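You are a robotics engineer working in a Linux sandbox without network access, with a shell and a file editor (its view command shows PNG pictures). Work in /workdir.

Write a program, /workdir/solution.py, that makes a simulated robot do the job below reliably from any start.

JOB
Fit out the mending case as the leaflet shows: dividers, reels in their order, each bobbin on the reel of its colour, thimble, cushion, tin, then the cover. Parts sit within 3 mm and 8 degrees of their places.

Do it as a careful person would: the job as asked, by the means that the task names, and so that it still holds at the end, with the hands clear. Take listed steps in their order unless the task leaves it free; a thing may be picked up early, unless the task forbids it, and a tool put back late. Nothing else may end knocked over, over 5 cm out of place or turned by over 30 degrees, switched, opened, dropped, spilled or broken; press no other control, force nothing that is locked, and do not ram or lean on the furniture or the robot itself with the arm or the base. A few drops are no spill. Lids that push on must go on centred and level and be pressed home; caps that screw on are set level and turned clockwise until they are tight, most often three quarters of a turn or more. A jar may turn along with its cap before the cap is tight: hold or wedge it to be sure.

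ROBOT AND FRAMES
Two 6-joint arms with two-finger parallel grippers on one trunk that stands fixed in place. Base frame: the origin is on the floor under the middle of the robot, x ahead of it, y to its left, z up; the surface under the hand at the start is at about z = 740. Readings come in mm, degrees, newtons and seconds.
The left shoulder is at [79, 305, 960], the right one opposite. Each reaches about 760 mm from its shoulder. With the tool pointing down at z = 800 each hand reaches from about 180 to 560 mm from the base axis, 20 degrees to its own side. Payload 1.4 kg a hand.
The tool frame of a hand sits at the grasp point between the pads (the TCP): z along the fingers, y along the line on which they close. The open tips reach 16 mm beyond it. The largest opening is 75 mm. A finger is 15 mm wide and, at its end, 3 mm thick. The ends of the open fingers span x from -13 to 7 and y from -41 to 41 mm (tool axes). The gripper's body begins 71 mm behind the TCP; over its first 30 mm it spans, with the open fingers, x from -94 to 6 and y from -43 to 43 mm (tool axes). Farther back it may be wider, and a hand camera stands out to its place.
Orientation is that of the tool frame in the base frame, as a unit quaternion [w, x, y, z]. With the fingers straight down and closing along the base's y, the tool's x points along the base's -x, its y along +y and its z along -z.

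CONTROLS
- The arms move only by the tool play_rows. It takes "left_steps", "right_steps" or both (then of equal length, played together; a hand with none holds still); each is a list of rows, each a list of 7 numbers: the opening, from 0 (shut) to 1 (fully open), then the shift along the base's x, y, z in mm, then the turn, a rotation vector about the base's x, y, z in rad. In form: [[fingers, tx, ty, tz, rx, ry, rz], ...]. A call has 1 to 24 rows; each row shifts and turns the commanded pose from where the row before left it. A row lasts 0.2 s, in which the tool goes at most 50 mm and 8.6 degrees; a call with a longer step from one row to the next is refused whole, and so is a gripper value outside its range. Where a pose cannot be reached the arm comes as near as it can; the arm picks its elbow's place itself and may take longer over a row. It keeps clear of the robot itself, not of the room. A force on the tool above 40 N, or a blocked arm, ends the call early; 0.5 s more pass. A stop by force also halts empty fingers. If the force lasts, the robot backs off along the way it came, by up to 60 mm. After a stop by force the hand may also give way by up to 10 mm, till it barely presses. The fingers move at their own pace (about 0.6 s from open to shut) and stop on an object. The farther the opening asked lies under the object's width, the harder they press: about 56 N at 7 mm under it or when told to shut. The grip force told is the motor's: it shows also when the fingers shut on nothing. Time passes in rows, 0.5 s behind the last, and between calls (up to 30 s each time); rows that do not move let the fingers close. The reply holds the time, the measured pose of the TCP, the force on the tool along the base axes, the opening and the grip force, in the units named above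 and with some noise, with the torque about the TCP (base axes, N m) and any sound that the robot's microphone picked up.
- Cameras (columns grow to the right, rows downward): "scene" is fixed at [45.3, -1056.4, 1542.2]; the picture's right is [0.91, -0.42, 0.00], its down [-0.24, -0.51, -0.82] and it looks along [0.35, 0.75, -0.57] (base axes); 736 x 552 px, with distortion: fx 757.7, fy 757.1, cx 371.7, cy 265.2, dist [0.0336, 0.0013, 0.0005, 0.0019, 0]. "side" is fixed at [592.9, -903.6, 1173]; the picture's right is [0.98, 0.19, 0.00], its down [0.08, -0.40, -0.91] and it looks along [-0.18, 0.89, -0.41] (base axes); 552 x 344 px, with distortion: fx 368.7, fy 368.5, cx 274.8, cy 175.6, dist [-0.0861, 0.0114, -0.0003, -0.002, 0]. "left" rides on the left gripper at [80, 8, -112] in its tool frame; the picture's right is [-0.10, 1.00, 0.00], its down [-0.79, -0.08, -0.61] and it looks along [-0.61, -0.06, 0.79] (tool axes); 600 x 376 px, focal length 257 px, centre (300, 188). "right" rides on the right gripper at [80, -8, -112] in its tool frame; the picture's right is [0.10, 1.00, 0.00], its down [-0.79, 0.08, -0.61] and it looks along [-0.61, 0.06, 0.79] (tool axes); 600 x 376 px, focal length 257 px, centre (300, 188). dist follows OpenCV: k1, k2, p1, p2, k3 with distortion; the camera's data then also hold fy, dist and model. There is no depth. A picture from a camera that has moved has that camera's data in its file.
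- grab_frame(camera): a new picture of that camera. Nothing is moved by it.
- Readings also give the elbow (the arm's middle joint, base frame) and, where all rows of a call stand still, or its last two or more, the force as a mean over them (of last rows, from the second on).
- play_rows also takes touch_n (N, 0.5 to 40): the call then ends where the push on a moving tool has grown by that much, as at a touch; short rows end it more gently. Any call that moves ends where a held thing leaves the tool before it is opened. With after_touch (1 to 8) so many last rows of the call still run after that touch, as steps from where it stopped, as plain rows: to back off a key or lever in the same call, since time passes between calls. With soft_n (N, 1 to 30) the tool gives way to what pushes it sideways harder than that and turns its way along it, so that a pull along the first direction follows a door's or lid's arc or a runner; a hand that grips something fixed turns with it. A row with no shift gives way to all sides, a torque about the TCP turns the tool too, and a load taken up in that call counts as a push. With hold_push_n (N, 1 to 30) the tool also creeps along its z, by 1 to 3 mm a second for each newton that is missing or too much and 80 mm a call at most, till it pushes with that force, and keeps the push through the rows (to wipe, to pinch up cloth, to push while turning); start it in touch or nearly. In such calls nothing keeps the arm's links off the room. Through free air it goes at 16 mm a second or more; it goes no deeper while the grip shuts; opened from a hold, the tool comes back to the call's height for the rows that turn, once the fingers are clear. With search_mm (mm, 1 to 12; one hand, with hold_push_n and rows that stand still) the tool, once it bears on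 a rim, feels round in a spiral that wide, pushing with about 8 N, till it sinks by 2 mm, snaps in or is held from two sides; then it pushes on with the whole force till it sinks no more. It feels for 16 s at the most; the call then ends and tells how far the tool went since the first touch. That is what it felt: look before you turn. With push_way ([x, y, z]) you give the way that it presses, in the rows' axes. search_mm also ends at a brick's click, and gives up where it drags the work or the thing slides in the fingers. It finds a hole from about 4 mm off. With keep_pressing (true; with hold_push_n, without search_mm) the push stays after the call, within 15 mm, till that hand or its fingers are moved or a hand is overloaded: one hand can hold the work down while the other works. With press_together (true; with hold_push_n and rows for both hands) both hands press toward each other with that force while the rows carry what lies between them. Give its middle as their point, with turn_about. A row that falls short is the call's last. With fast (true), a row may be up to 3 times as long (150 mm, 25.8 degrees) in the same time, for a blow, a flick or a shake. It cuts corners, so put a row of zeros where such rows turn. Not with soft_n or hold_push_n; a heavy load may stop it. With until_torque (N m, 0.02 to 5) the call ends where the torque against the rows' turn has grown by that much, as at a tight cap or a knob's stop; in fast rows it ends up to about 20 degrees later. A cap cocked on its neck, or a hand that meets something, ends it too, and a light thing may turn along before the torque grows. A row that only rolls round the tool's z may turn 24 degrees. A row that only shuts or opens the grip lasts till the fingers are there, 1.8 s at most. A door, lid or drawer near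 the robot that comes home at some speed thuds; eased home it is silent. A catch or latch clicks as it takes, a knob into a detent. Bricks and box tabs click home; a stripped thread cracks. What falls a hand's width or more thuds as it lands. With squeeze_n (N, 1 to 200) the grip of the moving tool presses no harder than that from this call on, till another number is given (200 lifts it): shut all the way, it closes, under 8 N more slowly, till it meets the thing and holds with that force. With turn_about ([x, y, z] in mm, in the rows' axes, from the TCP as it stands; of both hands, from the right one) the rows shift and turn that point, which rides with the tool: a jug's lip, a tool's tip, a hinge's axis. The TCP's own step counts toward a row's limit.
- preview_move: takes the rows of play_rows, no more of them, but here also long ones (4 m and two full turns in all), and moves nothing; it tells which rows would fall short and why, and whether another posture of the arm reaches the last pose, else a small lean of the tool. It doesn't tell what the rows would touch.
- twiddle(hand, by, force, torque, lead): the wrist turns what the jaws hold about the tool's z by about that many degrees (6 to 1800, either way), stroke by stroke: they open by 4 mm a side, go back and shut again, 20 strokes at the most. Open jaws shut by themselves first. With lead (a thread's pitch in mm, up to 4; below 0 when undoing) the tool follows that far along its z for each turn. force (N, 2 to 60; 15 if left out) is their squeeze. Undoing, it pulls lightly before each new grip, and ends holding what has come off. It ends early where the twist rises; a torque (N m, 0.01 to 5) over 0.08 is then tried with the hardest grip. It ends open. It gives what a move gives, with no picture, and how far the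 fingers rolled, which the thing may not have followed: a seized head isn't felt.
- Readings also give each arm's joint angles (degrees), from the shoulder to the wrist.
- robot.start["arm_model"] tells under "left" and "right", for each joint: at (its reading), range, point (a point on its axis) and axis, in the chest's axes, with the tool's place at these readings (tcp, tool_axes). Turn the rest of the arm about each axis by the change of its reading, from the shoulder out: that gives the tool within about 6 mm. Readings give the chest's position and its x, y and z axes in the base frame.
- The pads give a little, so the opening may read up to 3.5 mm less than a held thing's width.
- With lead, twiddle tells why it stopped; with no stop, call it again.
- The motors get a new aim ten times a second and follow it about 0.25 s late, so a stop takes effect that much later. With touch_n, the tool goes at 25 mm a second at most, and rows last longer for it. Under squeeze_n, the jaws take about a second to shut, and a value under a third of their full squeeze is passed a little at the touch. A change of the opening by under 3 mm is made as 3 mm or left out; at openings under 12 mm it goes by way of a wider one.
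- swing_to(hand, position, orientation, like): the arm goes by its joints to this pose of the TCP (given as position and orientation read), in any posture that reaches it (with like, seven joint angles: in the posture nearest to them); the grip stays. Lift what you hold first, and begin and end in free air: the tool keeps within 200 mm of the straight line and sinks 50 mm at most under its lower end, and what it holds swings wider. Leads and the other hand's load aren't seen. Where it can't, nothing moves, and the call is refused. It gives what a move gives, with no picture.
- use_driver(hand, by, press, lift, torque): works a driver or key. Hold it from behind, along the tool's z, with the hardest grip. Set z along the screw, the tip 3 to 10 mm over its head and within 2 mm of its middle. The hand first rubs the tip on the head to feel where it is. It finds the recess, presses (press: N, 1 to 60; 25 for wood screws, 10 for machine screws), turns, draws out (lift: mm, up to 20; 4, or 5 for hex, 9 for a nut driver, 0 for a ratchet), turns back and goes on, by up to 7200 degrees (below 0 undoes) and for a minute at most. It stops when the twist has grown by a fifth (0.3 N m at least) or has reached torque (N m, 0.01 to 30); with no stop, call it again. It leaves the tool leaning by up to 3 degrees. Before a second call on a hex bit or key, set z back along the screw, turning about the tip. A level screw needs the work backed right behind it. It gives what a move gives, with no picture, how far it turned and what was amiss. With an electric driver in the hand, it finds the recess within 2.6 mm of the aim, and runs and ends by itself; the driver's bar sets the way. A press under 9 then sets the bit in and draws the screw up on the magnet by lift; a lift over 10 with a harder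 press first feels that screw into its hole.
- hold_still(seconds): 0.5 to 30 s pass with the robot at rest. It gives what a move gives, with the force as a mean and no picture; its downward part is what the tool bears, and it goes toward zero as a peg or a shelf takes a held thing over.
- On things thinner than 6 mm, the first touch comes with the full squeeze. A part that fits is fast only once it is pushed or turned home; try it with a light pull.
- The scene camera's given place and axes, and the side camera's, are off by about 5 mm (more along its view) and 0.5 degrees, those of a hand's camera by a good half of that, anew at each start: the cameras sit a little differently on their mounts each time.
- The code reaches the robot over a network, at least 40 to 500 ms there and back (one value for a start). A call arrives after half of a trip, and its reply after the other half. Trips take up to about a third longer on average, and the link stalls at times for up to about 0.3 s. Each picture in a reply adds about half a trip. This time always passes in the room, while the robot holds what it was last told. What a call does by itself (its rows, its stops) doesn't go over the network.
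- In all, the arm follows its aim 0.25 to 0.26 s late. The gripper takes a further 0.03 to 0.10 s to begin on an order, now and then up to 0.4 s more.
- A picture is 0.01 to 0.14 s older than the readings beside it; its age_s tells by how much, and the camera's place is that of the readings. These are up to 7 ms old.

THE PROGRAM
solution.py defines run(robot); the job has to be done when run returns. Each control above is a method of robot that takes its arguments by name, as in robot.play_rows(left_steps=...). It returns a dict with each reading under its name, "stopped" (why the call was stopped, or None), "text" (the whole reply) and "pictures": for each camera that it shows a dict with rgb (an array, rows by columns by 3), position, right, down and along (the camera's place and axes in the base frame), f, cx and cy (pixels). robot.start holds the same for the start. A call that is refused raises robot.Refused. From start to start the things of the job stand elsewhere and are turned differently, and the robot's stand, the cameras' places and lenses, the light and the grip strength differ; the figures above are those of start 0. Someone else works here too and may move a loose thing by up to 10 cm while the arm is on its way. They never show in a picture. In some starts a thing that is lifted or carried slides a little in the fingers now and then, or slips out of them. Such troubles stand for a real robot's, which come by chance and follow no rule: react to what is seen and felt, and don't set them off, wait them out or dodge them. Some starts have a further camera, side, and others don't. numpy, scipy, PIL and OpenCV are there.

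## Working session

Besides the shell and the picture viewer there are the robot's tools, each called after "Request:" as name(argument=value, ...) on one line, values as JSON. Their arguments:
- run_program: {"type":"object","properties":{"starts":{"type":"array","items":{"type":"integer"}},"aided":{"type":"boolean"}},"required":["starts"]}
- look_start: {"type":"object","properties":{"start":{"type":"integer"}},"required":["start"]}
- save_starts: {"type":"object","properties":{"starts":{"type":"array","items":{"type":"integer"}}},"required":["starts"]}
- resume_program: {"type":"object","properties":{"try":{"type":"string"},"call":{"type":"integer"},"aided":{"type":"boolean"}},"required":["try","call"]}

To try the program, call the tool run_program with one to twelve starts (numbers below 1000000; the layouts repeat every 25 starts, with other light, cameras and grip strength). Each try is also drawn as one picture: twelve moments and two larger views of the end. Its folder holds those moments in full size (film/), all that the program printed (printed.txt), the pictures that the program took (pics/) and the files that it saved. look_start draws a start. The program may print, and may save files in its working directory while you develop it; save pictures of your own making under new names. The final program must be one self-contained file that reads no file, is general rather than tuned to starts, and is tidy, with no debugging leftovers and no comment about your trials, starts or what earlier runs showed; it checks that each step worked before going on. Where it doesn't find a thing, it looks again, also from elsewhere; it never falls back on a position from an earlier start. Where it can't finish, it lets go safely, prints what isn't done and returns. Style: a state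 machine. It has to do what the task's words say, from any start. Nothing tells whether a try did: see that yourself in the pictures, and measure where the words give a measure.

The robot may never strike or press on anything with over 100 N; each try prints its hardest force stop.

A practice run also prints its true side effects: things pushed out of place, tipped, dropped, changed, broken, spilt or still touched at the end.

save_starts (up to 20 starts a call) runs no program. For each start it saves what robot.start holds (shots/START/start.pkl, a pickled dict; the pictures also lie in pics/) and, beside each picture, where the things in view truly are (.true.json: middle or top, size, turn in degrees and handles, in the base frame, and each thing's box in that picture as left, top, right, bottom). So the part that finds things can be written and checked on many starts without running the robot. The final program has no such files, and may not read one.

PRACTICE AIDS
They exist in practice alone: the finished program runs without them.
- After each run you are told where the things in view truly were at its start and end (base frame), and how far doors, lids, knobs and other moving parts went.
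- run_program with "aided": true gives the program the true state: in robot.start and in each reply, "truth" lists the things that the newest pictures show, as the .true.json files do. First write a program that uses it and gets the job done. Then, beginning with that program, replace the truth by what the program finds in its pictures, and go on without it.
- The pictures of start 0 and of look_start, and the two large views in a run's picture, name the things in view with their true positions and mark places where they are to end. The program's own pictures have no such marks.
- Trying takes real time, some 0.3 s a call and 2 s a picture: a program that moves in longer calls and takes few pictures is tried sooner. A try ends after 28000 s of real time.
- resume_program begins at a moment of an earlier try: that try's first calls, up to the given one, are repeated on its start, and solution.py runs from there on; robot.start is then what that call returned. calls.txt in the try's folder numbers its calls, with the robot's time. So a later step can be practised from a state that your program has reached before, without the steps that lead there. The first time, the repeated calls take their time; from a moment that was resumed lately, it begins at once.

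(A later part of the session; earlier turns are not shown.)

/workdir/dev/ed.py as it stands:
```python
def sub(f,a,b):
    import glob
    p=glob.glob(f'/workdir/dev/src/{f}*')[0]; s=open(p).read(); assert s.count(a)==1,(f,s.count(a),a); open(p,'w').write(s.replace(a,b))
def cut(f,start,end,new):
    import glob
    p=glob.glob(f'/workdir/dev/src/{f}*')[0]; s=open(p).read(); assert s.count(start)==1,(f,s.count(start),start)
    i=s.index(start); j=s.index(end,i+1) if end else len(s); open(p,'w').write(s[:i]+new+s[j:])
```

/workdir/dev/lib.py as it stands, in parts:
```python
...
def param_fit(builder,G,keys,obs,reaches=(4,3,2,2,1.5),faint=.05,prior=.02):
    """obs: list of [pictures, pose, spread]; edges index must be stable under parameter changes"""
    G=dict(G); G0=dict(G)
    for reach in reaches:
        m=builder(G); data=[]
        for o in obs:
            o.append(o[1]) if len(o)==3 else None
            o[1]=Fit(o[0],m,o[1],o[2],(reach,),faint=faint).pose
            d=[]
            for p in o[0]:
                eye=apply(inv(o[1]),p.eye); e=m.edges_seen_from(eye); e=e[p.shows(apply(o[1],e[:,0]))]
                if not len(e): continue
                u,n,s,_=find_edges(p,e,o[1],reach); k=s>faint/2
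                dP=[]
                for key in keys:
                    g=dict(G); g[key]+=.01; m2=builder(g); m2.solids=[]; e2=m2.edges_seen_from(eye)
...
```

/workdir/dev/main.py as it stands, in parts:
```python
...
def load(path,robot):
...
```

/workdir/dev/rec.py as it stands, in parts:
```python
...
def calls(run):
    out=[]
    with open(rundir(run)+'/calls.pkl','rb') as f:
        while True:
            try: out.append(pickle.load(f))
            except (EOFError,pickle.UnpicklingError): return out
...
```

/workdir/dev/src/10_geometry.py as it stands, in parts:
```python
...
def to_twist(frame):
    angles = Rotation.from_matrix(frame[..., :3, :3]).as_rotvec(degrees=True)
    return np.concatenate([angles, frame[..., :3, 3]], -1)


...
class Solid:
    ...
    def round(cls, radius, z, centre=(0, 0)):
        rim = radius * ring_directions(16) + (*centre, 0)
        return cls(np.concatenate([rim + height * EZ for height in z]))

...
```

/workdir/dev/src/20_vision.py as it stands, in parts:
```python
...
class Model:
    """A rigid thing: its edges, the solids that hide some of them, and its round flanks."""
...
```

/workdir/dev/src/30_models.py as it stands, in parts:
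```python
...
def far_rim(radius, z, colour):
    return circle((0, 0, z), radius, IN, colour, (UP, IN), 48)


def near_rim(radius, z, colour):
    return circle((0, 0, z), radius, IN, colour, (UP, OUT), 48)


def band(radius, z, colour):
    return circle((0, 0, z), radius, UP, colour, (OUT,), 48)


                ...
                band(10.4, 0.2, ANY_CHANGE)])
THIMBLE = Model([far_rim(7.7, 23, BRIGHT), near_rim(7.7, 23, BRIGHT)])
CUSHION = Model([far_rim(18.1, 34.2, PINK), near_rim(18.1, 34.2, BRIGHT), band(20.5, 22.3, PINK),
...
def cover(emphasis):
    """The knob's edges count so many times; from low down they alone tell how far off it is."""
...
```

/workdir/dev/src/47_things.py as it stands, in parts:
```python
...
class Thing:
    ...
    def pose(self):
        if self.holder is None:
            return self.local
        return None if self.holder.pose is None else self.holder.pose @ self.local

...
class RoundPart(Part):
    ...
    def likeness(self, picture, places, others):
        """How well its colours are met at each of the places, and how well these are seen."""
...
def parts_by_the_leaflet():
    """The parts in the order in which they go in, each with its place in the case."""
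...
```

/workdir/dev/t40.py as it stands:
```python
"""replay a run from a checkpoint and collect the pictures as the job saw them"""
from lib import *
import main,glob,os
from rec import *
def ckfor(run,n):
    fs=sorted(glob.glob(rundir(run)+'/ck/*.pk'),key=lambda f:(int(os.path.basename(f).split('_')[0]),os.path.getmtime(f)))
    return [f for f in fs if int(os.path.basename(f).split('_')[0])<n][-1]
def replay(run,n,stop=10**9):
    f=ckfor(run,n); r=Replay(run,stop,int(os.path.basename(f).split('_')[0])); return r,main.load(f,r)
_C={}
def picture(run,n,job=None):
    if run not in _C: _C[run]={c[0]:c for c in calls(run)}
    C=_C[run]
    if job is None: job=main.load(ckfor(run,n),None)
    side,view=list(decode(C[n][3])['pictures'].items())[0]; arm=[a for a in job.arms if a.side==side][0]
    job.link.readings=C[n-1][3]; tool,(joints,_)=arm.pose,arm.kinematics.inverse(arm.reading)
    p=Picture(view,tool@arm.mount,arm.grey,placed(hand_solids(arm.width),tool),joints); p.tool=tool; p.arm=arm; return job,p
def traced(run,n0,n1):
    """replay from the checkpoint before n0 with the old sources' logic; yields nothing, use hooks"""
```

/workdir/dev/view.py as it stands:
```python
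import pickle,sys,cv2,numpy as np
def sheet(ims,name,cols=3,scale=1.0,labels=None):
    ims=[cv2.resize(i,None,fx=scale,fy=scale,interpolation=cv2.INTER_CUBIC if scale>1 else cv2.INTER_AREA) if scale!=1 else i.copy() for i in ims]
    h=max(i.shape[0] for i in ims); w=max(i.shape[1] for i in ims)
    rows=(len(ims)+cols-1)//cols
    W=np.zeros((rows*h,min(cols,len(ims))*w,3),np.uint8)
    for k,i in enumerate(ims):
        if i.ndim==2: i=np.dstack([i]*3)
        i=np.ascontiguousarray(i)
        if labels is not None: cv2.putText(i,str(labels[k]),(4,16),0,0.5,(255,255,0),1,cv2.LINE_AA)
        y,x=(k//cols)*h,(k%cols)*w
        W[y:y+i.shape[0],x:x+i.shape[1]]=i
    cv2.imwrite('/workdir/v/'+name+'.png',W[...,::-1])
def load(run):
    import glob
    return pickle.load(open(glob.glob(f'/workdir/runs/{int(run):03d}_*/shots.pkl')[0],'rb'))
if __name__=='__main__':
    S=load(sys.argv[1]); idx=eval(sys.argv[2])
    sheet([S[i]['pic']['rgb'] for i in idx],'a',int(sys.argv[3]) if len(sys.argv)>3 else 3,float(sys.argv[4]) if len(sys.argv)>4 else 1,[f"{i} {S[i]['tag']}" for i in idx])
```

```bash
cd /workdir/dev; cat src/50_arm.py src/60_bench.py
```

```text
# ---------------------------------------------------------------- the arms

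ROWS_PER_CALL, ROW_SHIFT, ROW_TURN = 24, 46.0, 8.0


class Setback(Exception):
    """A step did not go as planned."""


class Link:
    """The robot, with its newest readings."""

    def __init__(self, robot):
        self.robot, self.readings = robot, robot.start

    def call(self, control, **arguments):
        try:
            self.readings = getattr(self.robot, control)(**arguments)
        except self.robot.Refused as refusal:
            raise Setback(f"{control} was refused: {refusal}") from refusal
        return self.readings


class Arm:
    """An arm with its gripper and camera.

    Poses are true ones unless they are called readings; aim is the reading that was last asked for.
    """

    def __init__(self, link, side):
        self.link, self.side = link, side
        self.sign = 1 if side == "left" else -1
        self.kinematics = Kinematics(self.sign)
        self.aim, self.opening, self.load, self.grey = self.reading, FULL_OPENING, None, None
        self.rest = pointing_down((250, 450 * self.sign, 950), 35 * self.sign)
        view = link.readings["pictures"][side]
        axes = Rotation.from_matrix(np.transpose([view["right"], view["down"], view["along"]]))
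        self.mount = inv(self.reading) @ pose(view["position"], axes.as_matrix())

    def sensed(self, name):
        return np.array(self.link.readings[f"{self.side}_{name}"], float)

    @property
    def reading(self):
        w, x, y, z = self.sensed("orientation")
        return pose(self.sensed("position"), Rotation.from_quat([x, y, z, w]).as_matrix())

    @property
    def pose(self):
        return self.kinematics.truth_for(self.reading)

    @property
    def width(self):
        return float(self.sensed("width"))

    def reach_to(self, points):
        return norm((points - self.kinematics.shoulder)[..., :2], axis=-1)

    def snap(self):
        self.link.call("hold_still", seconds=0.5)
        return self.link.robot.grab_frame(camera=self.side)["pictures"][self.side]

    def find_fingers(self, least_support):
        """Set the camera's place on the hand by where it sees the open fingers."""
        view = self.snap()
        picture = Picture(view, self.mount, np.median(view["rgb"][60:150], (0, 1)), [])
        fits = [Fit(picture, finger_outline(), guess, (0.2, 0.2, 0.2, 8, 8, 8), (14, 8, 4, 2, 2))
                for guess in pose(np.array([*itertools.product((-7, 0, 7), repeat=3)]))]
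        best = max(fits, key=lambda fit: fit.support)
        if best.support > least_support:
            self.mount = inv(best.pose) @ self.mount
        return best.support > least_support

    def look(self):
        view = self.snap()
        tool, (joints, _) = self.pose, self.kinematics.inverse(self.reading)
        if self.grey is None:
            self.grey = table_grey(Picture(view, tool @ self.mount, 1.0, []))
        hand = placed(hand_solids(self.width), tool)
        return Picture(view, tool @ self.mount, self.grey, hand, joints)

    def play(self, steps, **options):
        """Play steps, each a turn in degrees and a shift."""
        rows = [[self.opening / FULL_OPENING, *step[3:].tolist(), *np.radians(step[:3]).tolist()]
                for step in np.atleast_2d(steps)]
        for first in range(0, len(rows), ROWS_PER_CALL):
            options[f"{self.side}_steps"] = rows[first:first + ROWS_PER_CALL]
            stopped = self.link.call("play_rows", **options)["stopped"]
            if stopped:
                self.aim = self.reading
                raise Setback(f"the {self.side} hand was stopped: {stopped}")

    def follow(self, readings):
        readings = np.concatenate([[self.aim], readings])
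        self.play(difference(readings[:-1], readings[1:]))
        self.aim = readings[-1]

    def glide(self, target, step=30.0):
        """Go straight to the target, in steps no longer than that."""
        start = self.kinematics.truth_for(self.aim)
        way = difference(start, target)
        count = int(max(norm(way[3:]) / step, norm(way[:3]) / ROW_TURN * 1.1)) + 1
        self.follow(self.kinematics.reading_for(straight(start, target, count)))

    def allow_for_lag(self, share):
        """Take that share of how far the tool trails its aim in free air as there to stay."""
        self.aim = self.aim @ from_twist(share * to_twist(inv(self.aim) @ self.reading))

    def settle(self, target, points, allowed, tries):
        """Go to the target until the joints' friction leaves these tool points near enough."""
        self.glide(target, 12)
        for _ in range(tries):
            off = (apply(self.pose, points) - apply(target, points)) * (1, 1, 0.6)
            if norm(off, axis=1).max() > allowed:
                self.allow_for_lag(0.5)
                self.glide(target, 12)

    def set_jaws(self, opening, **options):
        self.opening = float(np.clip(opening, 0, FULL_OPENING))
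        self.play(np.zeros(6), **options)

    def room(self, tools, obstacles):
        """How much room the hand and its load have at each of these poses."""
        points = [hand_points(max(self.opening, self.width))]
        if self.load:
            points += [apply(self.load.local, solid.surface(10)) for solid in self.load.solids]
        return clearance(tools, np.concatenate(points), obstacles)

    def inward(self, tool):
        return unit((self.kinematics.shoulder - tool[:3, 3]) * (1, 1, 0))

    def raised(self, tool, rise):
        """The pose so much higher, and nearer to the shoulder where the reach demands it."""
        poses = shifted(tool, rise * EZ + np.outer(np.arange(0, rise + 1, 5), self.inward(tool)))
        return poses[np.argmax(np.minimum(self.kinematics.slack(poses), 0))]

    def arc(self, start, end):
        """The readings on the way from one pose to another with every joint turning evenly."""
        ends = self.kinematics.reading_for(np.array([start, end]))
        (first, last), _ = self.kinematics.inverse(ends)
        for count in itertools.count(1):
            path = self.kinematics.forward(np.linspace(first, last, count + 1))
            steps = difference(path[:-1], path[1:])
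            if (norm(steps[:, 3:], axis=1).max() < ROW_SHIFT
                    and norm(steps[:, :3], axis=1).max() < ROW_TURN):
                return path[1:]

    def ways(self, start, end):
        """Paths of readings from one pose to another: low ones, higher ones, then detours."""
        rises = sorted(itertools.product(range(0, 151, 30), repeat=2), key=sum)
        detours = np.array([*(shifted(tool, 60 * EZ + pull * self.inward(tool))
                              for pull in (120, 240) for tool in (start, *straight(start, end, 2))),
                            pointing_down((330, 230 * self.sign, 940), 0, 10)])
        detours = detours[self.kinematics.slack(detours) > 0, None]
        for detour, (first, last) in [*itertools.product([[]], rises),
                                      *itertools.product(detours, ((60, 60), (150, 150)))]:
            stops = [self.raised(start, first), *detour, self.raised(end, last)]
            legs = [self.arc(*pair) for pair in itertools.pairwise(stops)]
            if first:
                legs.insert(0, self.kinematics.reading_for(straight(start, stops[0], first // 30)))
            if last:
                legs.append(self.kinematics.reading_for(straight(stops[-1], end, last // 30)))
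            yield np.concatenate(legs)

    def route(self, target, obstacles):
        """The first way to the target that keeps clear of the obstacles."""
        start = self.kinematics.truth_for(self.aim)
        ends = np.array([start, target])
        room_at_ends = self.room(ends, obstacles)

        def free(tools, enough):
            away = norm(tools[:, None, :3, 3] - ends[:, :3, 3], axis=2)
            needed = (room_at_ends - 1.5 + 0.25 * np.maximum(away - 50, 0)).min(1)
            return (self.room(tools, obstacles) >= np.minimum(needed, enough)).all()

        for enough in (22, 10):
            for path in self.ways(start, target):
                tools = np.concatenate([[start], self.kinematics.truth_for(path)])
                steps = (straight(a, b, 3) for a, b in itertools.pairwise(tools))
                if free(tools, enough) and all(free(step, enough) for step in steps):
                    return path
        raise Setback(f"the {self.side} hand has no free way")

    def travel(self, target, obstacles):
        self.follow(self.route(target, obstacles))
        self.allow_for_lag(0.25)

    def viewpoint(self, point, obstacles, swivel=0.0, tilt=0.0, distance=260.0):
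        """The pose nearest to the wished one that shows the point above the fingertips."""
        wishes = np.array(list(itertools.product(range(-30, 31, 15), range(-10, 46, 5),
                                                 range(0, 301, 20))))
        wishes = wishes[np.argsort(np.abs(wishes - (0, tilt, 0)) @ (0.7, 1, 0.3), kind="stable")]
        yaws = bearing(point - self.kinematics.shoulder) + swivel + wishes[:, 0]
        ahead = self.mount[:3, 3] + np.outer(distance + wishes[:, 2], turn(EY, -15) @ EZ)
        tools = pointing_down(point, yaws, wishes[:, 1]) @ pose(-ahead)
        for tool in tools[self.kinematics.slack(tools) > 6]:
            if self.room(tool, obstacles)[0] > 20:
                return tool
        raise Setback(f"the {self.side} hand has nowhere to look from")
# ---------------------------------------------------------------- the bench, and plans on it

ROBOT = [Solid.box((-200, 168), (-435, 435), (785, 852)),
         *(Solid.round(55, (850, 1000), (60, y)) for y in (-300, 300))]
TABLE_TOP = Solid.box((150, 1100), (-800, 800), (TABLE - 100, TABLE))
UNSEEN_THINGS = Solid.box((150, 1100), (-800, 800), (TABLE - 100, TABLE + 90))
UNSEEN_LEAFLET = Solid.box((0, 400), (-700, 700), (0, 400)).at(pose((575, 0, TABLE), turn(EY, 30)))

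# A part's way from its pose with a grip to a target: a seat in the case's frame, or a free spot.
Move = collections.namedtuple("Move", "cost arm part source grip target seating")
# The case's way over the table, with the hand on one of its walls.
Pull = collections.namedtuple("Pull", "cost arm grip path")


def cheapest(plans):
    plans = [plan for plan in plans if plan and np.isfinite(plan.cost)]
    return min(plans, key=lambda plan: plan.cost, default=None)


def strain(arm, points):
    """How far the points lie outside of where the arm works with its fingers nearly upright."""
    reach = arm.reach_to(points)
    return np.maximum(reach - 525, 0) + 3 * np.maximum(260 - reach, 0)


def gaps(frames, half_size, points):
    """How far each of the points lies outside a rectangle at each of the frames."""
    local = (points[:, :2] - frames[..., None, :2, 3]) @ frames[..., :2, :2]
    return norm(np.maximum(np.abs(local) - half_size, 0), axis=-1)


def outline(thing):
    """Points that are spread over a thing's footprint."""
    corners = np.concatenate([solid.corners for solid in thing.shape()])[:, :2]
    flat = Solid([(*corner, z) for corner in corners for z in (0, 1)])
    return flat.surface(14)[:, :2]


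class Bench:
    """What is known of the things, and the plans that follow from it."""

    def __init__(self, arms):
        self.arms, self.parts = arms, parts_by_the_leaflet()
        self.dividers = [part for part in self.parts if isinstance(part, Divider)]
        self.case, self.rack = Case("case", self.dividers), Rack("rack", self.dividers)
        self.leaflet, self.cover = Leaflet("leaflet"), self.parts[-1]
        self.things = [self.case, self.leaflet, self.rack, *self.parts]
        self.area = None

    def left_to_do(self):
        return [part for part in self.parts if part.holder is not self.case]

    def missing(self):
        """The things whose place isn't known, those first that are easiest to tell apart."""
        things = [thing for thing in self.things if thing.local is None]
        return sorted(things, key=lambda thing: (
            thing is self.cover, -thing.width if isinstance(thing, RoundPart) else -np.inf))

    def on_table(self):
        return [thing for thing in self.things if thing.holder is None]

    def mark_area(self):
        """All that lies between the things is table."""
        self.area = ConvexHull(np.concatenate([outline(thing) for thing in self.on_table()]))

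    def within_area(self, frames, half_size):
        corners = np.array(list(itertools.product(*around_middle(*half_size), [0], [1])))
        points = (frames @ corners.T)[:, :2]
        return (self.area.equations[:, :2] @ points + self.area.equations[:, 2:] < 0).all((1, 2))

    def shapes(self, *but):
        return [solid for thing in self.things if thing not in but for solid in thing.shape()]

    def screens(self, thing):
        """The solids that may hide the thing from a camera."""
        held = [part for part in self.dividers if part.holder is thing]
        foot = thing.pose[2, 3] if thing.holder is self.case else TABLE
        return [solid for solid in self.shapes(thing, self.cover, *held)
                if solid.corners[:, 2].max() > foot + 2]

    def obstacles(self, arm):
        unseen = [UNSEEN_THINGS] if self.missing() else []
        if self.leaflet.pose is None:
            unseen.append(UNSEEN_LEAFLET)
        return [*ROBOT, TABLE_TOP, *unseen, *self.shapes(arm.load)]

    def effort(self, arm, tools, rise, opening, solids):
        """What it costs the arm to come down to each of these poses; infinite where it can't."""
        slack = np.minimum(*map(arm.kinematics.slack, (tools, shifted(tools, rise * EZ))))
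        cost, able = np.full(slack.shape, np.inf), slack > 1
        if able.any():
            room = clearance(tools[able], hand_points(opening), ROBOT + solids, 9.0)
            roll = arm.kinematics.inverse(tools[able])[0][:, 5]
            tight = 5 * (9 - room) + np.maximum(20 - slack[able], 0) ** 2 / 8
            cost[able] = np.where(room > 1.2, tight + 0.1 * np.abs(roll), np.inf)
        return cost

    def plan_move(self, part, source, spot=None, case=None):
        """The best move of a part to a free spot, or else to its seat in a case at that pose."""
        seating, case = spot is None, self.case.pose if case is None else case
        target = part.seat if seating else spot
        there = self.shapes(part)
        if seating:
            there = [solid for thing in self.things if self.case in (thing, thing.holder)
                     for solid in placed(thing.shape(), case @ inv(self.case.pose))]
        moves = []
        for arm in self.arms:
            if arm.load is part:
                grips, take = inv(part.local)[None], np.zeros((1, 1))
            elif arm.load or part.holder in self.arms:
                continue
            else:
                grips = part.grips[(part.too_steep(part.grips) < 20) | (not seating)]
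                take = self.effort(arm, source @ part.turns[:, None] @ grips, HOVER, part.opening,
                                   self.shapes(part) + placed(part.solids, source))
                grips, take = grips[np.isfinite(take).any(0)], take[:, np.isfinite(take).any(0)]
            if len(grips):
                places = (case if seating else np.eye(4)) @ target @ part.turns[:, None] @ grips
                rise = part.approach if seating else HOVER
                leave = self.effort(arm, places, rise, part.release, there)
                total = (take.min(0) + leave.min(0) + 0.5 * np.abs(tilt_of(grips) - 14)
                         + 20 * seating * part.too_steep(grips))
                k = np.argmin(total)
                moves.append(Move(total[k], arm, part, source @ part.turns[np.argmin(take[:, k])],
                                  grips[k], target @ part.turns[np.argmin(leave[:, k])], seating))
        return cheapest(moves)

    def plan_stopover(self, part, case_path):
        """A move to a free spot off the case's path; its cost includes the way on to the seat."""
        yaws = [0] if isinstance(part, RoundPart) else range(0, 180, 15)
        x, y, yaw = np.transpose([*itertools.product(range(240, 760, 20), range(-560, 561, 20),
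                                                     yaws)])
        spots = pose(np.c_[x, y, np.full(len(x), TABLE)], turn(EZ, yaw))
        spots = spots[self.within_area(spots, part.half_size)]
        taken = [outline(thing) for thing in self.on_table() if thing is not part]
        sweep = np.c_[outline(self.case), np.full(len(outline(self.case)), TABLE)]
        taken += [apply(frame @ inv(self.case.pose), sweep)[:, :2] for frame in case_path[::-3]]
        room = np.min([gaps(spots, part.half_size, points).min(1) for points in taken], 0)
        spots, room = spots[room > 18], room[room > 18]
        places, source = spots[:, :3, 3], part.pose[:3, 3]
        seat = (case_path[-1] @ part.seat)[:3, 3]
        cost = (np.min([strain(arm, places) + strain(arm, seat) for arm in self.arms], 0)
                + np.min([strain(arm, places) + strain(arm, source) for arm in self.arms], 0)
                + 0.25 * norm(places - source, axis=1) + 1.5 * np.maximum(50 - room, 0))
        moves = []
        for _ in range(min(30, len(spots))):
            k = np.argmin(cost)
            move = self.plan_move(part, part.pose, spots[k])
            onward = move and self.plan_move(part, spots[k], case=case_path[-1])
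            if onward:
                moves.append(move._replace(cost=move.cost + onward.cost + 40))
                if not part.too_steep(onward.grip):
                    break
            elif move and norm(places[k] - source) > 50:
                moves.append(move._replace(cost=1000 + cost[k]))
            cost += 60 * (norm(places - places[k], axis=1) < 45)
            cost[k] = np.inf
        return cheapest(moves)

    def plan_next(self, part):
        """The part's move to its seat, unless it gets there better by way of a stopover."""
        move = self.plan_move(part, part.pose)
        if move and not part.too_steep(move.grip):
            return move
        return cheapest([move, self.plan_stopover(part, self.case.pose[None])])

    def in_the_way(self, paths, things):
        """For each path of the case, whether it comes too near each of the things."""
        ways = []
        for thing in things:
            gap = gaps(paths, self.case.half_size, outline(thing)).min(-1)
            ways.append(gap.min(-1) < np.minimum(20, gap[..., 0] - 2))
        return np.reshape(ways, (len(things), *paths.shape[:-3]))

    def loose_parts(self):
        return [thing for thing in self.on_table() if isinstance(thing, RoundPart)]

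    def plan_station(self):
        """Where the case is best fitted out: within easy reach, and with little to be moved."""
        start = levelled(self.case.pose)
        x, y, yaw = np.array([(*start[:2, 3], 0), *itertools.product(
            range(340, 541, 20), range(-140, 161, 20), range(-60, 61, 15))]).T
        stations = pose(np.c_[x, y, np.full(len(x), TABLE)], turn(EZ, yaw + yaw_of(start)))
        paths = np.array([[start, *straight(start, station, 8)] for station in stations])
        loose = self.loose_parts()
        fixed = [thing for thing in self.on_table() if thing not in (self.case, *loose)]
        cost = (120 + 0.3 * norm(stations[:, :3, 3] - start[:3, 3], axis=1) + 1.5 * np.abs(yaw)
                + 45 * self.in_the_way(paths, loose).sum(0))
        cost[self.in_the_way(paths, fixed).any(0) | ~self.within_area(stations, (105, 50))] = np.inf
        cost[0] = 0
        for part in self.left_to_do():
            seats = (stations @ part.seat)[:, :3, 3]
            strains = [strain(arm, seats) for arm in self.arms]
            nearer = np.argmin([arm.reach_to(part.pose[:3, 3]) for arm in self.arms])
            cost += np.minimum(strains[nearer], strains[1 - nearer] + 45)
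            cost[np.min(strains, 0) > 70] = np.inf
        dividers = [part for part in self.left_to_do() if isinstance(part, Divider)]
        for k in np.argsort(cost)[:np.isfinite(cost).sum()]:
            trials = stations[k] @ pose(np.zeros((1, 3)) if k == 0 else 12 * ring_directions(4))
            if all(self.plan_move(part, part.pose, case=trial)
                   for part in dividers[::-1] for trial in trials):
                if k == 0:
                    return None
                count = int(norm(difference(start, stations[k]) * (2, 2, 2, 1, 1, 1)) / 12) + 1
                return np.array([start, *straight(start, stations[k], count)])
        raise Setback("there is no place for the case within reach")

    def plan_pull(self, path):
        """The grip on a wall that takes the case farthest along the path with the least twist."""
        case, pulls = self.case, []
        contents = [part for part in self.parts if part.holder is case]
        way = unit(apply(inv(path[0]), path[-1, :3, 3]))
        lever = np.abs(np.cross(case.grips[:, :3, 3], way)[:, 2])
        for arm in self.arms:
            if arm.load:
                continue
            first = self.effort(arm, path[0] @ case.grips, HOVER, case.opening, self.shapes())
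            for k in np.flatnonzero(np.isfinite(first)):
                along = self.effort(arm, path @ case.grips[k], 0, case.opening,
                                    self.shapes(case, *contents))
                count = np.argmax(np.r_[np.isinf(along), True])
                if count > min(2, len(path) - 1):
                    cost = (first[k] + along[:count].max() + 0.4 * lever[k]
                            + 0.3 * abs(tilt_of(case.grips[k]) - 14)
                            + (count < len(path)) * (40 + 8 * (len(path) - count)))
                    pulls.append(Pull(cost, arm, case.grips[k], path[:count]))
        if not pulls:
            raise Setback("no hand can take hold of the case")
        return cheapest(pulls)
```

```bash
cd /workdir/dev; cat main.py | head -120; sed -i 's/,(reach,),faint=faint).pose/,(reach,)).pose/; s/o\[1\]=Fit(o\[0\],m/o[1]=Fit(o[0][0],m/' lib.py; timeout 550 python t69.py 2>&1 | tail -5
```

```text
"""dev wrapper: records, logs, checkpoints"""
import lib,os,time,json,builtins
from lib import *
from rec import Recorder
LOG=[None,None]
def log(*a): print(LOG[1].n,*a,file=LOG[0],flush=True)
def wrap_(cls,name,after):
    f=getattr(cls,name)
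    def g(self,*a,**k):
        r=f(self,*a,**k); after(self,r,*a,**k); return r
    setattr(cls,name,g)
def afit(self,r,picture,guess,others,reaches,*a):
    if JOB[0] and JOB[0].state!=State.SEARCH: log('   fit',self.name,len(reaches),f'{r.support:.2f} {r.count:.0f}',to_twist(inv(guess)@r.pose).round(1))
JOB=[None]
wrap_(Thing,'fit',afit)
wrap_(Job,'sight',lambda s,r,aim:log('  sight',round(r,1),to_twist(inv(s.case.pose@aim)@s.move.part.pose).round(1),'F',s.move.arm.sensed('ft_force'),'w',s.move.arm.width))
wrap_(Job,'lower',lambda s,r,aim:log('  lower',r,to_twist(inv(s.case.pose@s.move.target)@s.move.part.pose).round(1),'F',s.move.arm.sensed('ft_force')))
wrap_(Job,'take_hold',lambda s,r,arm,t,g:log('  hold',t.name,difference(t.pose@g,arm.pose).round(1),'F',arm.sensed('ft_force'),'w',arm.width))
wrap_(Thing,'put',lambda s,r,f,h=None:log('   found',s.name,f[:3,3].round(1),round(yaw_of(f),1)) if f is not None and JOB[0] and JOB[0].state==State.SEARCH else None)
def say(*a):
    log('PRINT',*a)
    if not str(a[0]).startswith('in place'): builtins.print(LOG[1].n,*a)
lib.print=say
def save(job,name):
    r=job.link.robot; rd=job.link.readings; job.link.robot=None; job.link.readings={k:v for k,v in rd.items() if k!='pictures'}
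    pickle.dump(job,open(name,'wb')); job.link.robot=r; job.link.readings=rd
def load(path,robot):
    job=pickle.load(open(path,'rb')); job.link.robot=robot
    fresh=Bench(job.arms)
    for k,v in dict(plans=collections.Counter(),attempts=collections.Counter(),doubts=collections.Counter(),unchecked=False,grip_spoilt=False).items(): job.__dict__.setdefault(k,v)
    job.bench.dividers=job.bench.case.dividers=job.bench.parts[:4]
    for a in job.arms:
        if not hasattr(a,'aim'): a.aim=a.reading
    for old,new in zip(job.bench.things,fresh.things):
        for k,v in new.__dict__.items():
            if k not in('holder','local','dividers') and not(k in DYNAMIC and k in old.__dict__): old.__dict__[k]=v
    return job
DYNAMIC=('gripped','lying')
def drive(job,state,until=None,cks=True):
    JOB[0]=job
    while state is not State.DONE:
        job.state=state; m=job.move
        extra=''
        if state==State.PICK: extra=f'{m.part.name} {m.arm.side} tilt {tilt_of(m.grip):.0f} cost {m.cost:.0f} from {m.source[:2,3].round()} yaw {yaw_of(m.source):.0f} to {m.target[:2,3].round()} yaw {yaw_of(m.target):.0f} seat {m.seating}'
        if state==State.PULL_CASE: p=job.pull; extra=f'{p.arm.side} {p.grip[:3,3].round()} tilt {tilt_of(p.grip):.0f} {p.path[0][:2,3].round()} by {difference(p.path[0],p.path[-1]).round()}'
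        log('STATE',state.name,extra,f't={job.link.readings["time"]:.0f} cpu={time.process_time():.0f}')
        if cks: os.makedirs('ck',exist_ok=True); save(job,f'ck/{LOG[1].n}_{state.name}.pk')
        if until and until(job,state): return
        state=job.step(state)
def run(robot):
    cfg=json.load(open('/workdir/dev/cfg.json')); ck=cfg.get('ck')
    LOG[0]=open('log.txt','w'); LOG[1]=robot=Recorder(robot,int(os.path.basename(ck).split('_')[0]) if ck else 0)
    until=eval('lambda job,state:'+cfg.get('until','False'))
    try:
        if cfg.get('exp'):
            import exps; job=load(ck,robot); JOB[0]=job; getattr(exps,cfg['exp'])(job,log)
        elif ck: job=load(ck,robot); drive(job,job.state,until)
        else: drive(Job(robot),State.CALIBRATE,until)
    except Exception as e:
        import traceback; log(traceback.format_exc()); builtins.print('CRASH',repr(e))
    ~~~^^^^^^^^^^^^
  File "/workdir/dev/main.py", line 6, in log
    def log(*a): print(LOG[1].n,*a,file=LOG[0],flush=True)
                       ^^^^^^^^
AttributeError: 'NoneType' object has no attribute 'n'
```

```bash
cd /workdir/dev; cat t40.py; sed -i 's/^def log(\*a): print(LOG\[1\].n,\*a,file=LOG\[0\],flush=True)/def log(*a): LOG[0] and print(LOG[1].n,*a,file=LOG[0],flush=True)/' main.py; timeout 550 python t69.py 2>&1 | tail -5
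```

```text
"""replay a run from a checkpoint and collect the pictures as the job saw them"""
from lib import *
import main,glob,os
from rec import *
def ckfor(run,n):
    fs=sorted(glob.glob(rundir(run)+'/ck/*.pk'),key=lambda f:(int(os.path.basename(f).split('_')[0]),os.path.getmtime(f)))
    return [f for f in fs if int(os.path.basename(f).split('_')[0])<n][-1]
def replay(run,n,stop=10**9):
    f=ckfor(run,n); r=Replay(run,stop,int(os.path.basename(f).split('_')[0])); return r,main.load(f,r)
_C={}
def picture(run,n,job=None):
    if run not in _C: _C[run]={c[0]:c for c in calls(run)}
    C=_C[run]
    if job is None: job=main.load(ckfor(run,n),None)
    side,view=list(decode(C[n][3])['pictures'].items())[0]; arm=[a for a in job.arms if a.side==side][0]
    job.link.readings=C[n-1][3]; tool,(joints,_)=arm.pose,arm.kinematics.inverse(arm.reading)
    p=Picture(view,tool@arm.mount,arm.grey,placed(hand_solids(arm.width),tool),joints); p.tool=tool; p.arm=arm; return job,p
def traced(run,n0,n1):
    """replay from the checkpoint before n0 with the old sources' logic; yields nothing, use hooks"""
    ~~~~~^^^^^^^^^^^^^^^^^^^^^^^^^^^^^^^^^^^^^^^^^^^^^^^^^^^^^^^^^^^^^^^^^^^^^^^^^^^^^^^^^^^
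  File "/workdir/dev/main.py", line 22, in say
    if not str(a[0]).startswith('in place'): builtins.print(LOG[1].n,*a)
                                                            ^^^^^^^^
AttributeError: 'NoneType' object has no attribute 'n'
```

```bash
cd /workdir/dev; sed -i "s/    if not str(a\[0\]).startswith('in place'): builtins.print(LOG\[1\].n,\*a)/    if not str(a[0]).startswith('in place'): builtins.print(LOG[1] and LOG[1].n,*a)/" main.py; timeout 550 python t69.py 2>&1 | tail -5
```

```text
None median 0.063 {'r': 7.84, 'zf': 20.97, 'zn': 20.8}
```

View /workdir/v/a.png

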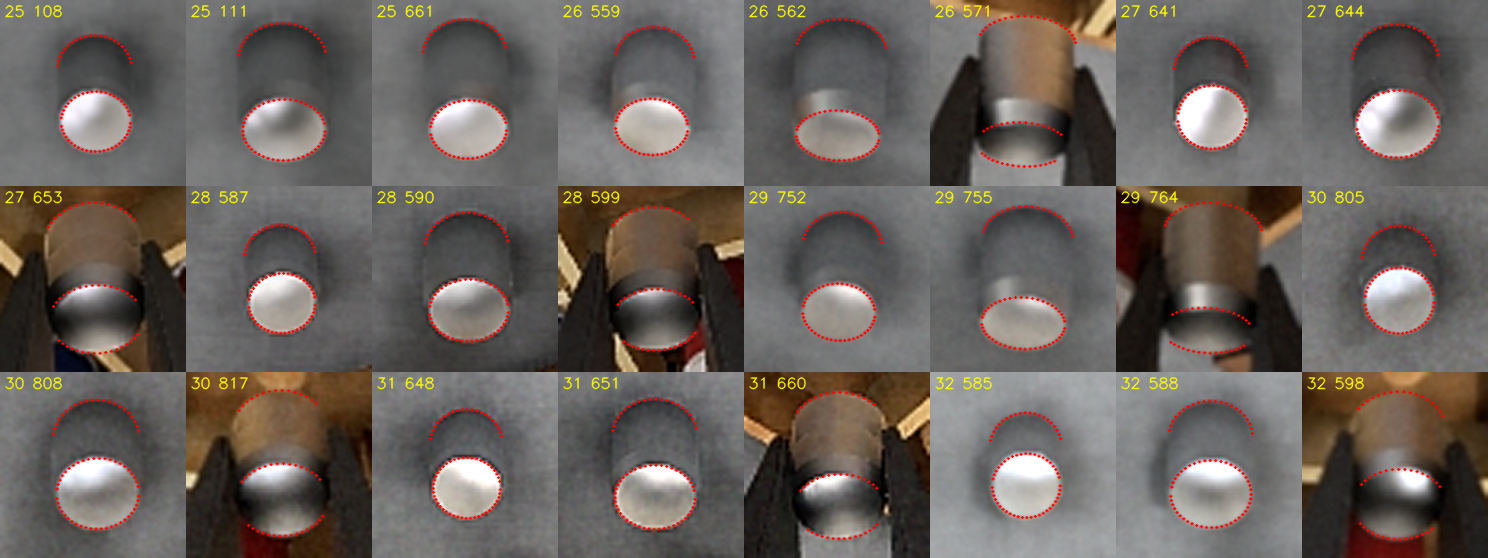

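```bash
cd /workdir/dev; python - <<'E'
from ed import *
sub('30','THIMBLE = Model([far_rim(7.7, 23, BRIGHT), near_rim(7.7, 23, BRIGHT)])','THIMBLE = Model([far_rim(7.85, 20.9, BRIGHT), near_rim(7.85, 20.9, BRIGHT), band(9, 0, ANY_CHANGE)])')
E
cat > t70.py <<'E'
from lib import *
obs=pickle.load(open('th69.pk','rb'))
part=[p for p in parts_by_the_leaflet() if p.name=='thimble'][0]
for run,n,held,p,g in obs:
    if held:
        f=part.fit(p,g,(),(8,4,2),part.spread_in_hand)
    else: f=part.fit(p,g,(),NEAR)
    sc,seen=part.likeness(p,f.pose[None,:3,3],())
    print(run[-2:],n,held,f'{f.support:.2f} {f.count:.0f}',to_twist(inv(g)@f.pose).round(1),sc.round(2),seen.round(2))
E
python t70.py
```

```text
25 108 False 0.95 36 [-0.  -0.  -0.   0.9 -1.1  0.1] [1.] [1.]
25 111 False 0.97 41 [-0.  -0.  -0.   1.2 -1.5  0.1] [0.33] [1.]
25 661 False 0.99 39 [ 0.  -0.  -0.   2.2 -0.2 -0. ] [1.] [1.]
26 559 False 0.96 36 [-0.  -0.  -0.   1.8  0.6  0.1] [0.4] [1.]
26 562 False 0.89 35 [-0.  -0.   0.   2.3  0.8  0.3] [0.33] [1.]
26 571 True 0.40 14 [-0.   0.   0.   1.1  0.2  0.8] [0.] [0.2]
27 641 False 0.98 38 [-0.  -0.  -0.   0.6 -1.1 -0. ] [1.] [1.]
27 644 False 1.00 43 [-0.  -0.  -0.   0.7 -1.4 -0. ] [0.8] [1.]
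27 653 True 0.93 34 [-0.  -0.1  0.   0.5 -0.   0.5] [0.] [0.2]
28 587 False 0.97 36 [ 0.  -0.   0.   1.3 -0.4 -0. ] [1.] [1.]
28 590 False 0.94 39 [ 0.  -0.  -0.   1.8 -0.6 -0.1] [1.] [1.]
28 599 True 0.91 31 [ 0.  -0.  -0.   1.8 -0.1  0.4] [0.] [0.2]
29 752 False 0.96 36 [-0.  -0.   0.   1.9  0.6  0. ] [1.] [1.]
29 755 False 0.94 38 [-0.  -0.  -0.   2.5  0.8  0.2] [1.] [1.]
29 764 True 0.43 15 [-0.   0.  -0.   0.6 -0.2  0.8] [0.] [0.2]
30 805 False 0.89 34 [ 0.  -0.   0.   0.9 -0.3  0.1] [1.] [1.]
30 808 False 0.93 41 [ 0.  -0.   0.   1.3 -0.4  0.1] [0.6] [1.]
30 817 True 0.87 30 [ 0.   0.1 -0.   1.2 -0.1  0.7] [0.] [0.2]
31 648 False 0.93 35 [ 0.   0.  -0.   1.2  0.5 -0. ] [0.8] [1.]
31 651 False 0.94 40 [-0.   0.   0.   1.6  0.7 -0.1] [0.6] [1.]
31 660 True 0.82 26 [ 0.  -0.  -0.   1.8  0.   0.3] [0.] [0.2]
32 585 False 0.98 37 [ 0.  -0.  -0.   1.2  0.1  0. ] [1.] [1.]
32 588 False 0.96 41 [ 0.  -0.  -0.   1.6  0.2 -0. ] [0.53] [1.]
32 598 True 0.61 20 [-0.  -0.2 -0.   1.4  0.2  1. ] [0.] [0.17]
33 155 False 0.91 35 [-0.  -0.   0.   1.4 -0.8  0. ] [0.4] [1.]
33 158 False 0.93 39 [-0.  -0.   0.   1.7 -1.   0.1] [0.1] [1.]
33 655 False 0.92 35 [ 0.  -0.   0.   1.5  0.1  0.1] [1.] [1.]
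34 669 False 0.94 35 [-0.  -0.   0.   0.9 -0.9 -0. ] [1.] [1.]
34 672 False 0.96 40 [-0.  -0.  -0.   1.2 -1.4 -0.2] [0.8] [1.]
34 683 True 0.58 20 [ 0.  -0.   0.   0.3 -0.1 -0.1] [0.] [0.2]
```

```bash
cd /workdir/dev; echo '{"ck":"/workdir/runs/026_start25/ck/656_PLAN.pk","until":"job.bench.left_to_do()[0].name==\"cushion\" and state==State.PLAN or sum(job.setbacks.values())>9"}' > cfg.json; cat src/40_kinematics.py; grep -n "cover" ../runs/026_start29/log.txt | head -40; grep -h "found cover" ../runs/026_start*/log.txt | head -30
```

```text
# ---------------------------------------------------------------- kinematics and calibration

UPPER_ARM, FOREARM, FOREARM_BEND, WRIST = 264.0, 252.2, 13.76, 74.0
WRIST_TO_TCP = np.array([44.0, 0.0, 166.3])
JOINT_RANGE = np.array([(-110, 110), (-25, 110), (30, 168), (-86, 86), (-84, 84), (-115, 115)])
LONGEST_STRETCH = 513.0

# What an arm's errors are expected to be and how widely they vary: the zeros of its six joints,
# the pose of its stand, the pose of its gripper, and five ways in which it sags.
USUAL_ERRORS = np.r_[np.zeros(18), 0.35, 1.0, 0.9, 0.0, 0.0]
ERROR_SPREAD = np.r_[[2.0] * 6, 0.7, 1.0, 0.7, 5, 5, 5, [0.4] * 3, [1.5] * 3, 0.4, 0.5, 0.5, 2, 2]


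class Kinematics:
    """One arm's geometry as its motors read it, and the errors by which it truly differs."""

    def __init__(self, sign):
        self.shoulder = np.array([60.0, 300.0 * sign, 960.0])
        self.errors = USUAL_ERRORS.copy()

    def forward(self, joints):
        swing, lift, elbow, pitch, lean, roll = np.moveaxis(joints, -1, 0)
        wrist = 20 * EX + sum(length * turn(EY, angle)[..., 2] for length, angle in (
            (UPPER_ARM, lift), (FOREARM, lift + elbow - FOREARM_BEND),
            (WRIST, lift + elbow + pitch)))
        rotation = turn(EY, lift + elbow + pitch) @ turn(EX, lean) @ turn(EZ, roll)
        stand = pose(self.shoulder, turn(EZ, swing))
        return stand @ pose(wrist + rotation @ WRIST_TO_TCP, rotation)

    def inverse(self, reading):
        """The joint angles for a pose as it is read, and how far the arm is stretched there."""
        rotation = reading[..., :3, :3]
        wrist = reading[..., :3, 3] - rotation @ WRIST_TO_TCP - self.shoulder
        swing = bearing(wrist)
        hand = np.moveaxis(turn(EZ, -swing) @ rotation, (-2, -1), (0, 1))
        pitch, roll = np.arctan2(hand[0, 2], hand[2, 2]), np.arctan2(hand[1, 0], hand[1, 1])
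        lean = np.arcsin(np.clip(-hand[1, 2], -1, 1))
        out = norm(wrist[..., :2], axis=-1) - 20 - WRIST * np.sin(pitch)
        up = wrist[..., 2] - WRIST * np.cos(pitch)
        stretch = np.hypot(out, up)
        cosine = (stretch ** 2 - UPPER_ARM ** 2 - FOREARM ** 2) / (2 * UPPER_ARM * FOREARM)
        bend = np.arccos(np.clip(cosine, -1, 1))
        lift = np.arctan2(out, up) - np.arctan2(FOREARM * np.sin(bend),
                                                UPPER_ARM + FOREARM * np.cos(bend))
        elbow = bend + np.radians(FOREARM_BEND)
        rest = np.degrees([lift, elbow, pitch % (2 * np.pi) - lift - elbow, lean, roll])
        return np.stack([swing, *rest], -1), stretch

    def true_pose(self, joints, errors=None):
        errors = self.errors if errors is None else errors
        _, lift, elbow, pitch, lean, _ = np.radians(np.moveaxis(joints, -1, 0))
        forearm, hand = np.sin(lift + elbow - np.radians(FOREARM_BEND)) - 1, lift + elbow + pitch
        sag, none = errors[18:], np.zeros_like(lift)
        sag = np.stack([none, sag[0] * np.sin(lift) + sag[3] * forearm, sag[4] * forearm,
                        sag[1] * np.sin(hand), sag[2] * np.sin(lean) * np.cos(hand), none], -1)
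        stand = pose(self.shoulder) @ from_twist(errors[6:12]) @ pose(-self.shoulder)
        return stand @ self.forward(joints + errors[:6] + sag) @ from_twist(errors[12:18])

    def truth_for(self, reading):
        joints, _ = self.inverse(reading)
        return self.true_pose(joints) @ inv(self.forward(joints)) @ reading

    def reading_for(self, target):
        reading = target
        for _ in range(4):
            reading = reading @ inv(self.truth_for(reading)) @ target
        return reading

    def slack(self, target):
        """How far inside its limits the arm is at a true pose (degrees, or mm of stretch)."""
        joints, stretch = self.inverse(self.reading_for(target))
        inside = np.minimum(joints - JOINT_RANGE[:, 0], JOINT_RANGE[:, 1] - joints).min(-1)
        return np.minimum(inside, LONGEST_STRETCH - stretch)


class Calibration:
    """Finds both arms' errors from what their cameras saw of things that stood still."""

    def __init__(self, arms):
        self.arms, self.landmarks, self.sightings = arms, [], []

    def new_landmark(self, frame):
        self.landmarks.append([*frame[:2, 3], yaw_of(frame)])
        return len(self.landmarks) - 1

    def add(self, landmark, arm, picture, fit):
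        tool = inv(fit.pose) @ picture.camera @ inv(arm.mount)
        carry = twists_into(tool)
        scatter = 0.5 * carry @ inv(fit.information + 1e-4 * np.eye(6)) @ carry.T
        scatter += np.diag([0.15] * 3 + [0.6] * 3) ** 2
        whiten = inv(np.linalg.cholesky(scatter))
        self.sightings.append((self.arms.index(arm), landmark, picture.joints, tool, whiten))

    def solve(self):
        which, landmark, joints, tool, whiten = map(np.array, zip(*self.sightings))
        split = len(self.arms) * len(USUAL_ERRORS)

        def misfit(values):
            errors, marks = values[:split].reshape(len(self.arms), -1), values[split:]
            x, y, yaw = marks.reshape(-1, 3)[landmark].T
            seen = pose(np.c_[x, y, np.full(len(x), TABLE)], turn(EZ, yaw)) @ tool
            for k, arm in enumerate(self.arms):
                own = which == k
                if own.any():
                    seen[own] = inv(arm.kinematics.true_pose(joints[own], errors[k])) @ seen[own]
            off = np.einsum("nij,nj->ni", whiten, to_twist(seen))
            off /= (1 + (off ** 2).sum(1, keepdims=True) / 20) ** 0.4
            return np.r_[off.ravel(), ((errors - USUAL_ERRORS) / ERROR_SPREAD).ravel()]

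        start = np.concatenate([*(arm.kinematics.errors for arm in self.arms), *self.landmarks])
        values = least_squares(misfit, start, x_scale="jac", max_nfev=15, ftol=1e-3).x
        for arm, errors in zip(self.arms, np.split(values[:split], len(self.arms))):
            arm.kinematics.errors = errors
        self.landmarks = list(values[split:].reshape(-1, 3))
40:103    found cover [739. 168. 740.] 78.0
550:882 STATE PICK cover left tilt 65 cost 119 from [739. 168.] yaw -102 to [ 580. -200.] yaw -165 seat False t=947 cpu=50
551:887    fit cover 5 0.44 95 [-0.  -0.   1.1 -3.3  5.8  1.7]
552:887    fit cover 5 0.44 95 [-0.  -0.   1.1 -3.2  5.7  1.7]
553:887 PRINT PICK: the cover is not where it was
557:893    found cover [814. 414. 740.] 70.0
559:893 PRINT PLAN: no way was found to move the cover
562:893 PRINT PLAN: no way was found to move the cover
565:893 PRINT PLAN: no way was found to move the cover
568:893 PRINT PLAN: no way was found to move the cover
571:893 PRINT PLAN: no way was found to move the cover
103    found cover [667. 288. 740.] 72.0
103    found cover [712. 339. 740.] 146.0
664    found cover [706. 348. 740.] 146.0
103    found cover [610. 327. 740.] 2.0
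103    found cover [775. 447. 740.] 8.0
103    found cover [739. 168. 740.] 78.0
893    found cover [814. 414. 740.] 70.0
103    found cover [667. 456. 740.] 148.0
103    found cover [694. 441. 740.] 98.0
787    found cover [ 547. -165.  740.] 112.0
102    found cover [568. 414. 740.] 100.0
103    found cover [718. 402. 740.] 120.0
103    found cover [559. 477. 740.] 88.0
```

Request:
resume_program(try="026_start25", call=656)

```text
start 25: the program ran to its end; ended at 962 s after 31 calls; force stops 0; side effects: none; picture: runs/028_start25/film.png
truly, at the start (base frame, mm): mending case middle [566.0, -50.0, 771.0], turned 179.0 degrees; long divider middle [477.0, 299.0, 758.0], turned -75.0 degrees; short divider middle [361.0, 268.0, 758.0], turned -75.0 degrees; short divider middle [400.0, 278.0, 758.0], turned -75.0 degrees; short divider middle [438.0, 288.0, 758.0], turned -75.0 degrees; red cotton reel middle [512.0, -197.0, 759.0], turned -4.0 degrees; red bobbin middle [376.0, -408.0, 746.0], turned -168.0 degrees; blue cotton reel middle [404.0, -191.0, 759.0], turned -91.0 degrees; blue bobbin middle [685.0, -167.0, 746.0], turned -36.0 degrees; green cotton reel middle [616.0, -411.0, 759.0], turned -46.0 degrees; green bobbin middle [365.0, -265.0, 746.0], turned -102.0 degrees; black cotton reel middle [428.0, -440.0, 759.0], turned 178.0 degrees; black bobbin middle [532.0, -447.0, 746.0], turned 144.0 degrees; thimble middle [354.0, 16.0, 751.0], turned -10.0 degrees; pin cushion middle [514.0, -289.0, 760.0], turned 148.0 degrees; button tin middle [658.0, -272.0, 763.0], turned -113.0 degrees
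truly, at the end (base frame, mm): mending case middle [465.0, -21.0, 771.0], turned 179.0 degrees; long divider middle [466.0, -21.0, 760.0], turned -1.0 degrees; short divider middle [405.0, -20.0, 760.0], turned -91.0 degrees; short divider middle [466.0, -21.0, 760.0], turned -91.0 degrees; short divider middle [526.0, -21.0, 760.0], turned 89.0 degrees; red cotton reel middle [555.0, -55.0, 767.0], turned 10.0 degrees; red bobbin middle [555.0, -56.0, 792.0], turned -125.0 degrees; blue cotton reel middle [495.0, -55.0, 767.0], turned -77.0 degrees; blue bobbin middle [496.0, -55.0, 792.0], turned -23.0 degrees; green cotton reel middle [435.0, -54.0, 767.0], turned -33.0 degrees; green bobbin middle [436.0, -54.0, 792.0], turned -74.0 degrees; black cotton reel middle [375.0, -53.0, 767.0], turned -138.0 degrees; black bobbin middle [376.0, -52.0, 792.0], turned -156.0 degrees; thimble middle [557.0, 10.0, 772.0], turned 3.0 degrees; pin cushion middle [514.0, -289.0, 760.0], turned 148.0 degrees; button tin middle [658.0, -272.0, 763.0], turned -113.0 degrees
```

```bash
cd /workdir/dev; ls ../runs | tr '\n' ' '; cat > t71.py <<'E'
from lib import *
import t40,glob,main
from rec import *
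import sys
D={}
for d in sorted(glob.glob('/workdir/runs/02[0-6]_start*')):
    run=d.split('/')[-1]
    cks=sorted((int(f.split('/')[-1].split('_')[0]),f) for f in glob.glob(d+'/ck/*.pk'))
    s=[n for n,f in cks if f.endswith('SEARCH.pk')]
    if not s or s[0]>70: continue
    e=[(n,f) for n,f in cks if f.endswith('PLAN.pk') and n>s[0]]
    if not e: continue
    job=main.load(e[0][1],None)
    C=[c for c in calls(run) if s[0]<c[0]<=e[0][0] and c[1]=='grab_frame']
    ps=[]
    for c in C:
        _,p=t40.picture(run,c[0],job); p.arm=None; ps.append(p)
    job.link.readings=None
    pickle.dump((job,ps),open(f'/tmp/survey_{run}.pk','wb')); print(run,len(ps),job.bench.cover.pose[:2,3]); t40._C.clear()
E
timeout 570 python t71.py
```

```text
003_start0 004_start2 005_start2 006_start21 006_start24 006_start9 007_start2 008_start2 009_start0 009_start1 009_start11 009_start13 009_start17 009_start4 009_start6 009_start8 010_start22 010_start24 011_start24 012_start24 013_start24 014_start24 015_start24 016_start24 017_start24 018_start1 018_start24 019_start24 020_start0 020_start1 020_start2 020_start3 020_start4 020_start5 020_start6 020_start7 020_start8 020_start9 021_start9 022_start10 022_start11 022_start12 022_start13 022_start14 022_start15 022_start16 022_start17 022_start18 022_start19 023_start17 024_start12 025_start19 025_start25 026_start25 026_start26 026_start27 026_start28 026_start29 026_start30 026_start31 026_start32 026_start33 026_start34 027_start25 028_start25 020_start0 18 [664. 285.]
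020_start1 18 [709. 351.]
020_start2 54 [613. 333.]
020_start3 18 [775. 441.]
020_start4 36 [790. 411.]
020_start5 18 [667. 453.]
020_start6 18 [697. 441.]
020_start7 18 [547. 405.]
020_start8 18 [721. 399.]
020_start9 18 [559. 474.]
022_start10 18 [724. 483.]
022_start11 18 [721. 282.]
022_start12 18 [745. 402.]
022_start13 36 [646. 420.]
022_start14 18 [679. 396.]
022_start15 18 [697. 450.]
022_start16 18 [676. 444.]
022_start17 18 [799. 291.]
022_start18 18 [685. 438.]
022_start19 18 [673. 483.]
026_start25 18 [667. 288.]
026_start26 18 [712. 339.]
026_start27 54 [610. 327.]
026_start28 18 [775. 447.]
026_start29 18 [739. 168.]
026_start30 18 [667. 456.]
026_start31 18 [694. 441.]
026_start32 18 [568. 414.]
026_start33 18 [718. 402.]
026_start34 18 [559. 477.]
```

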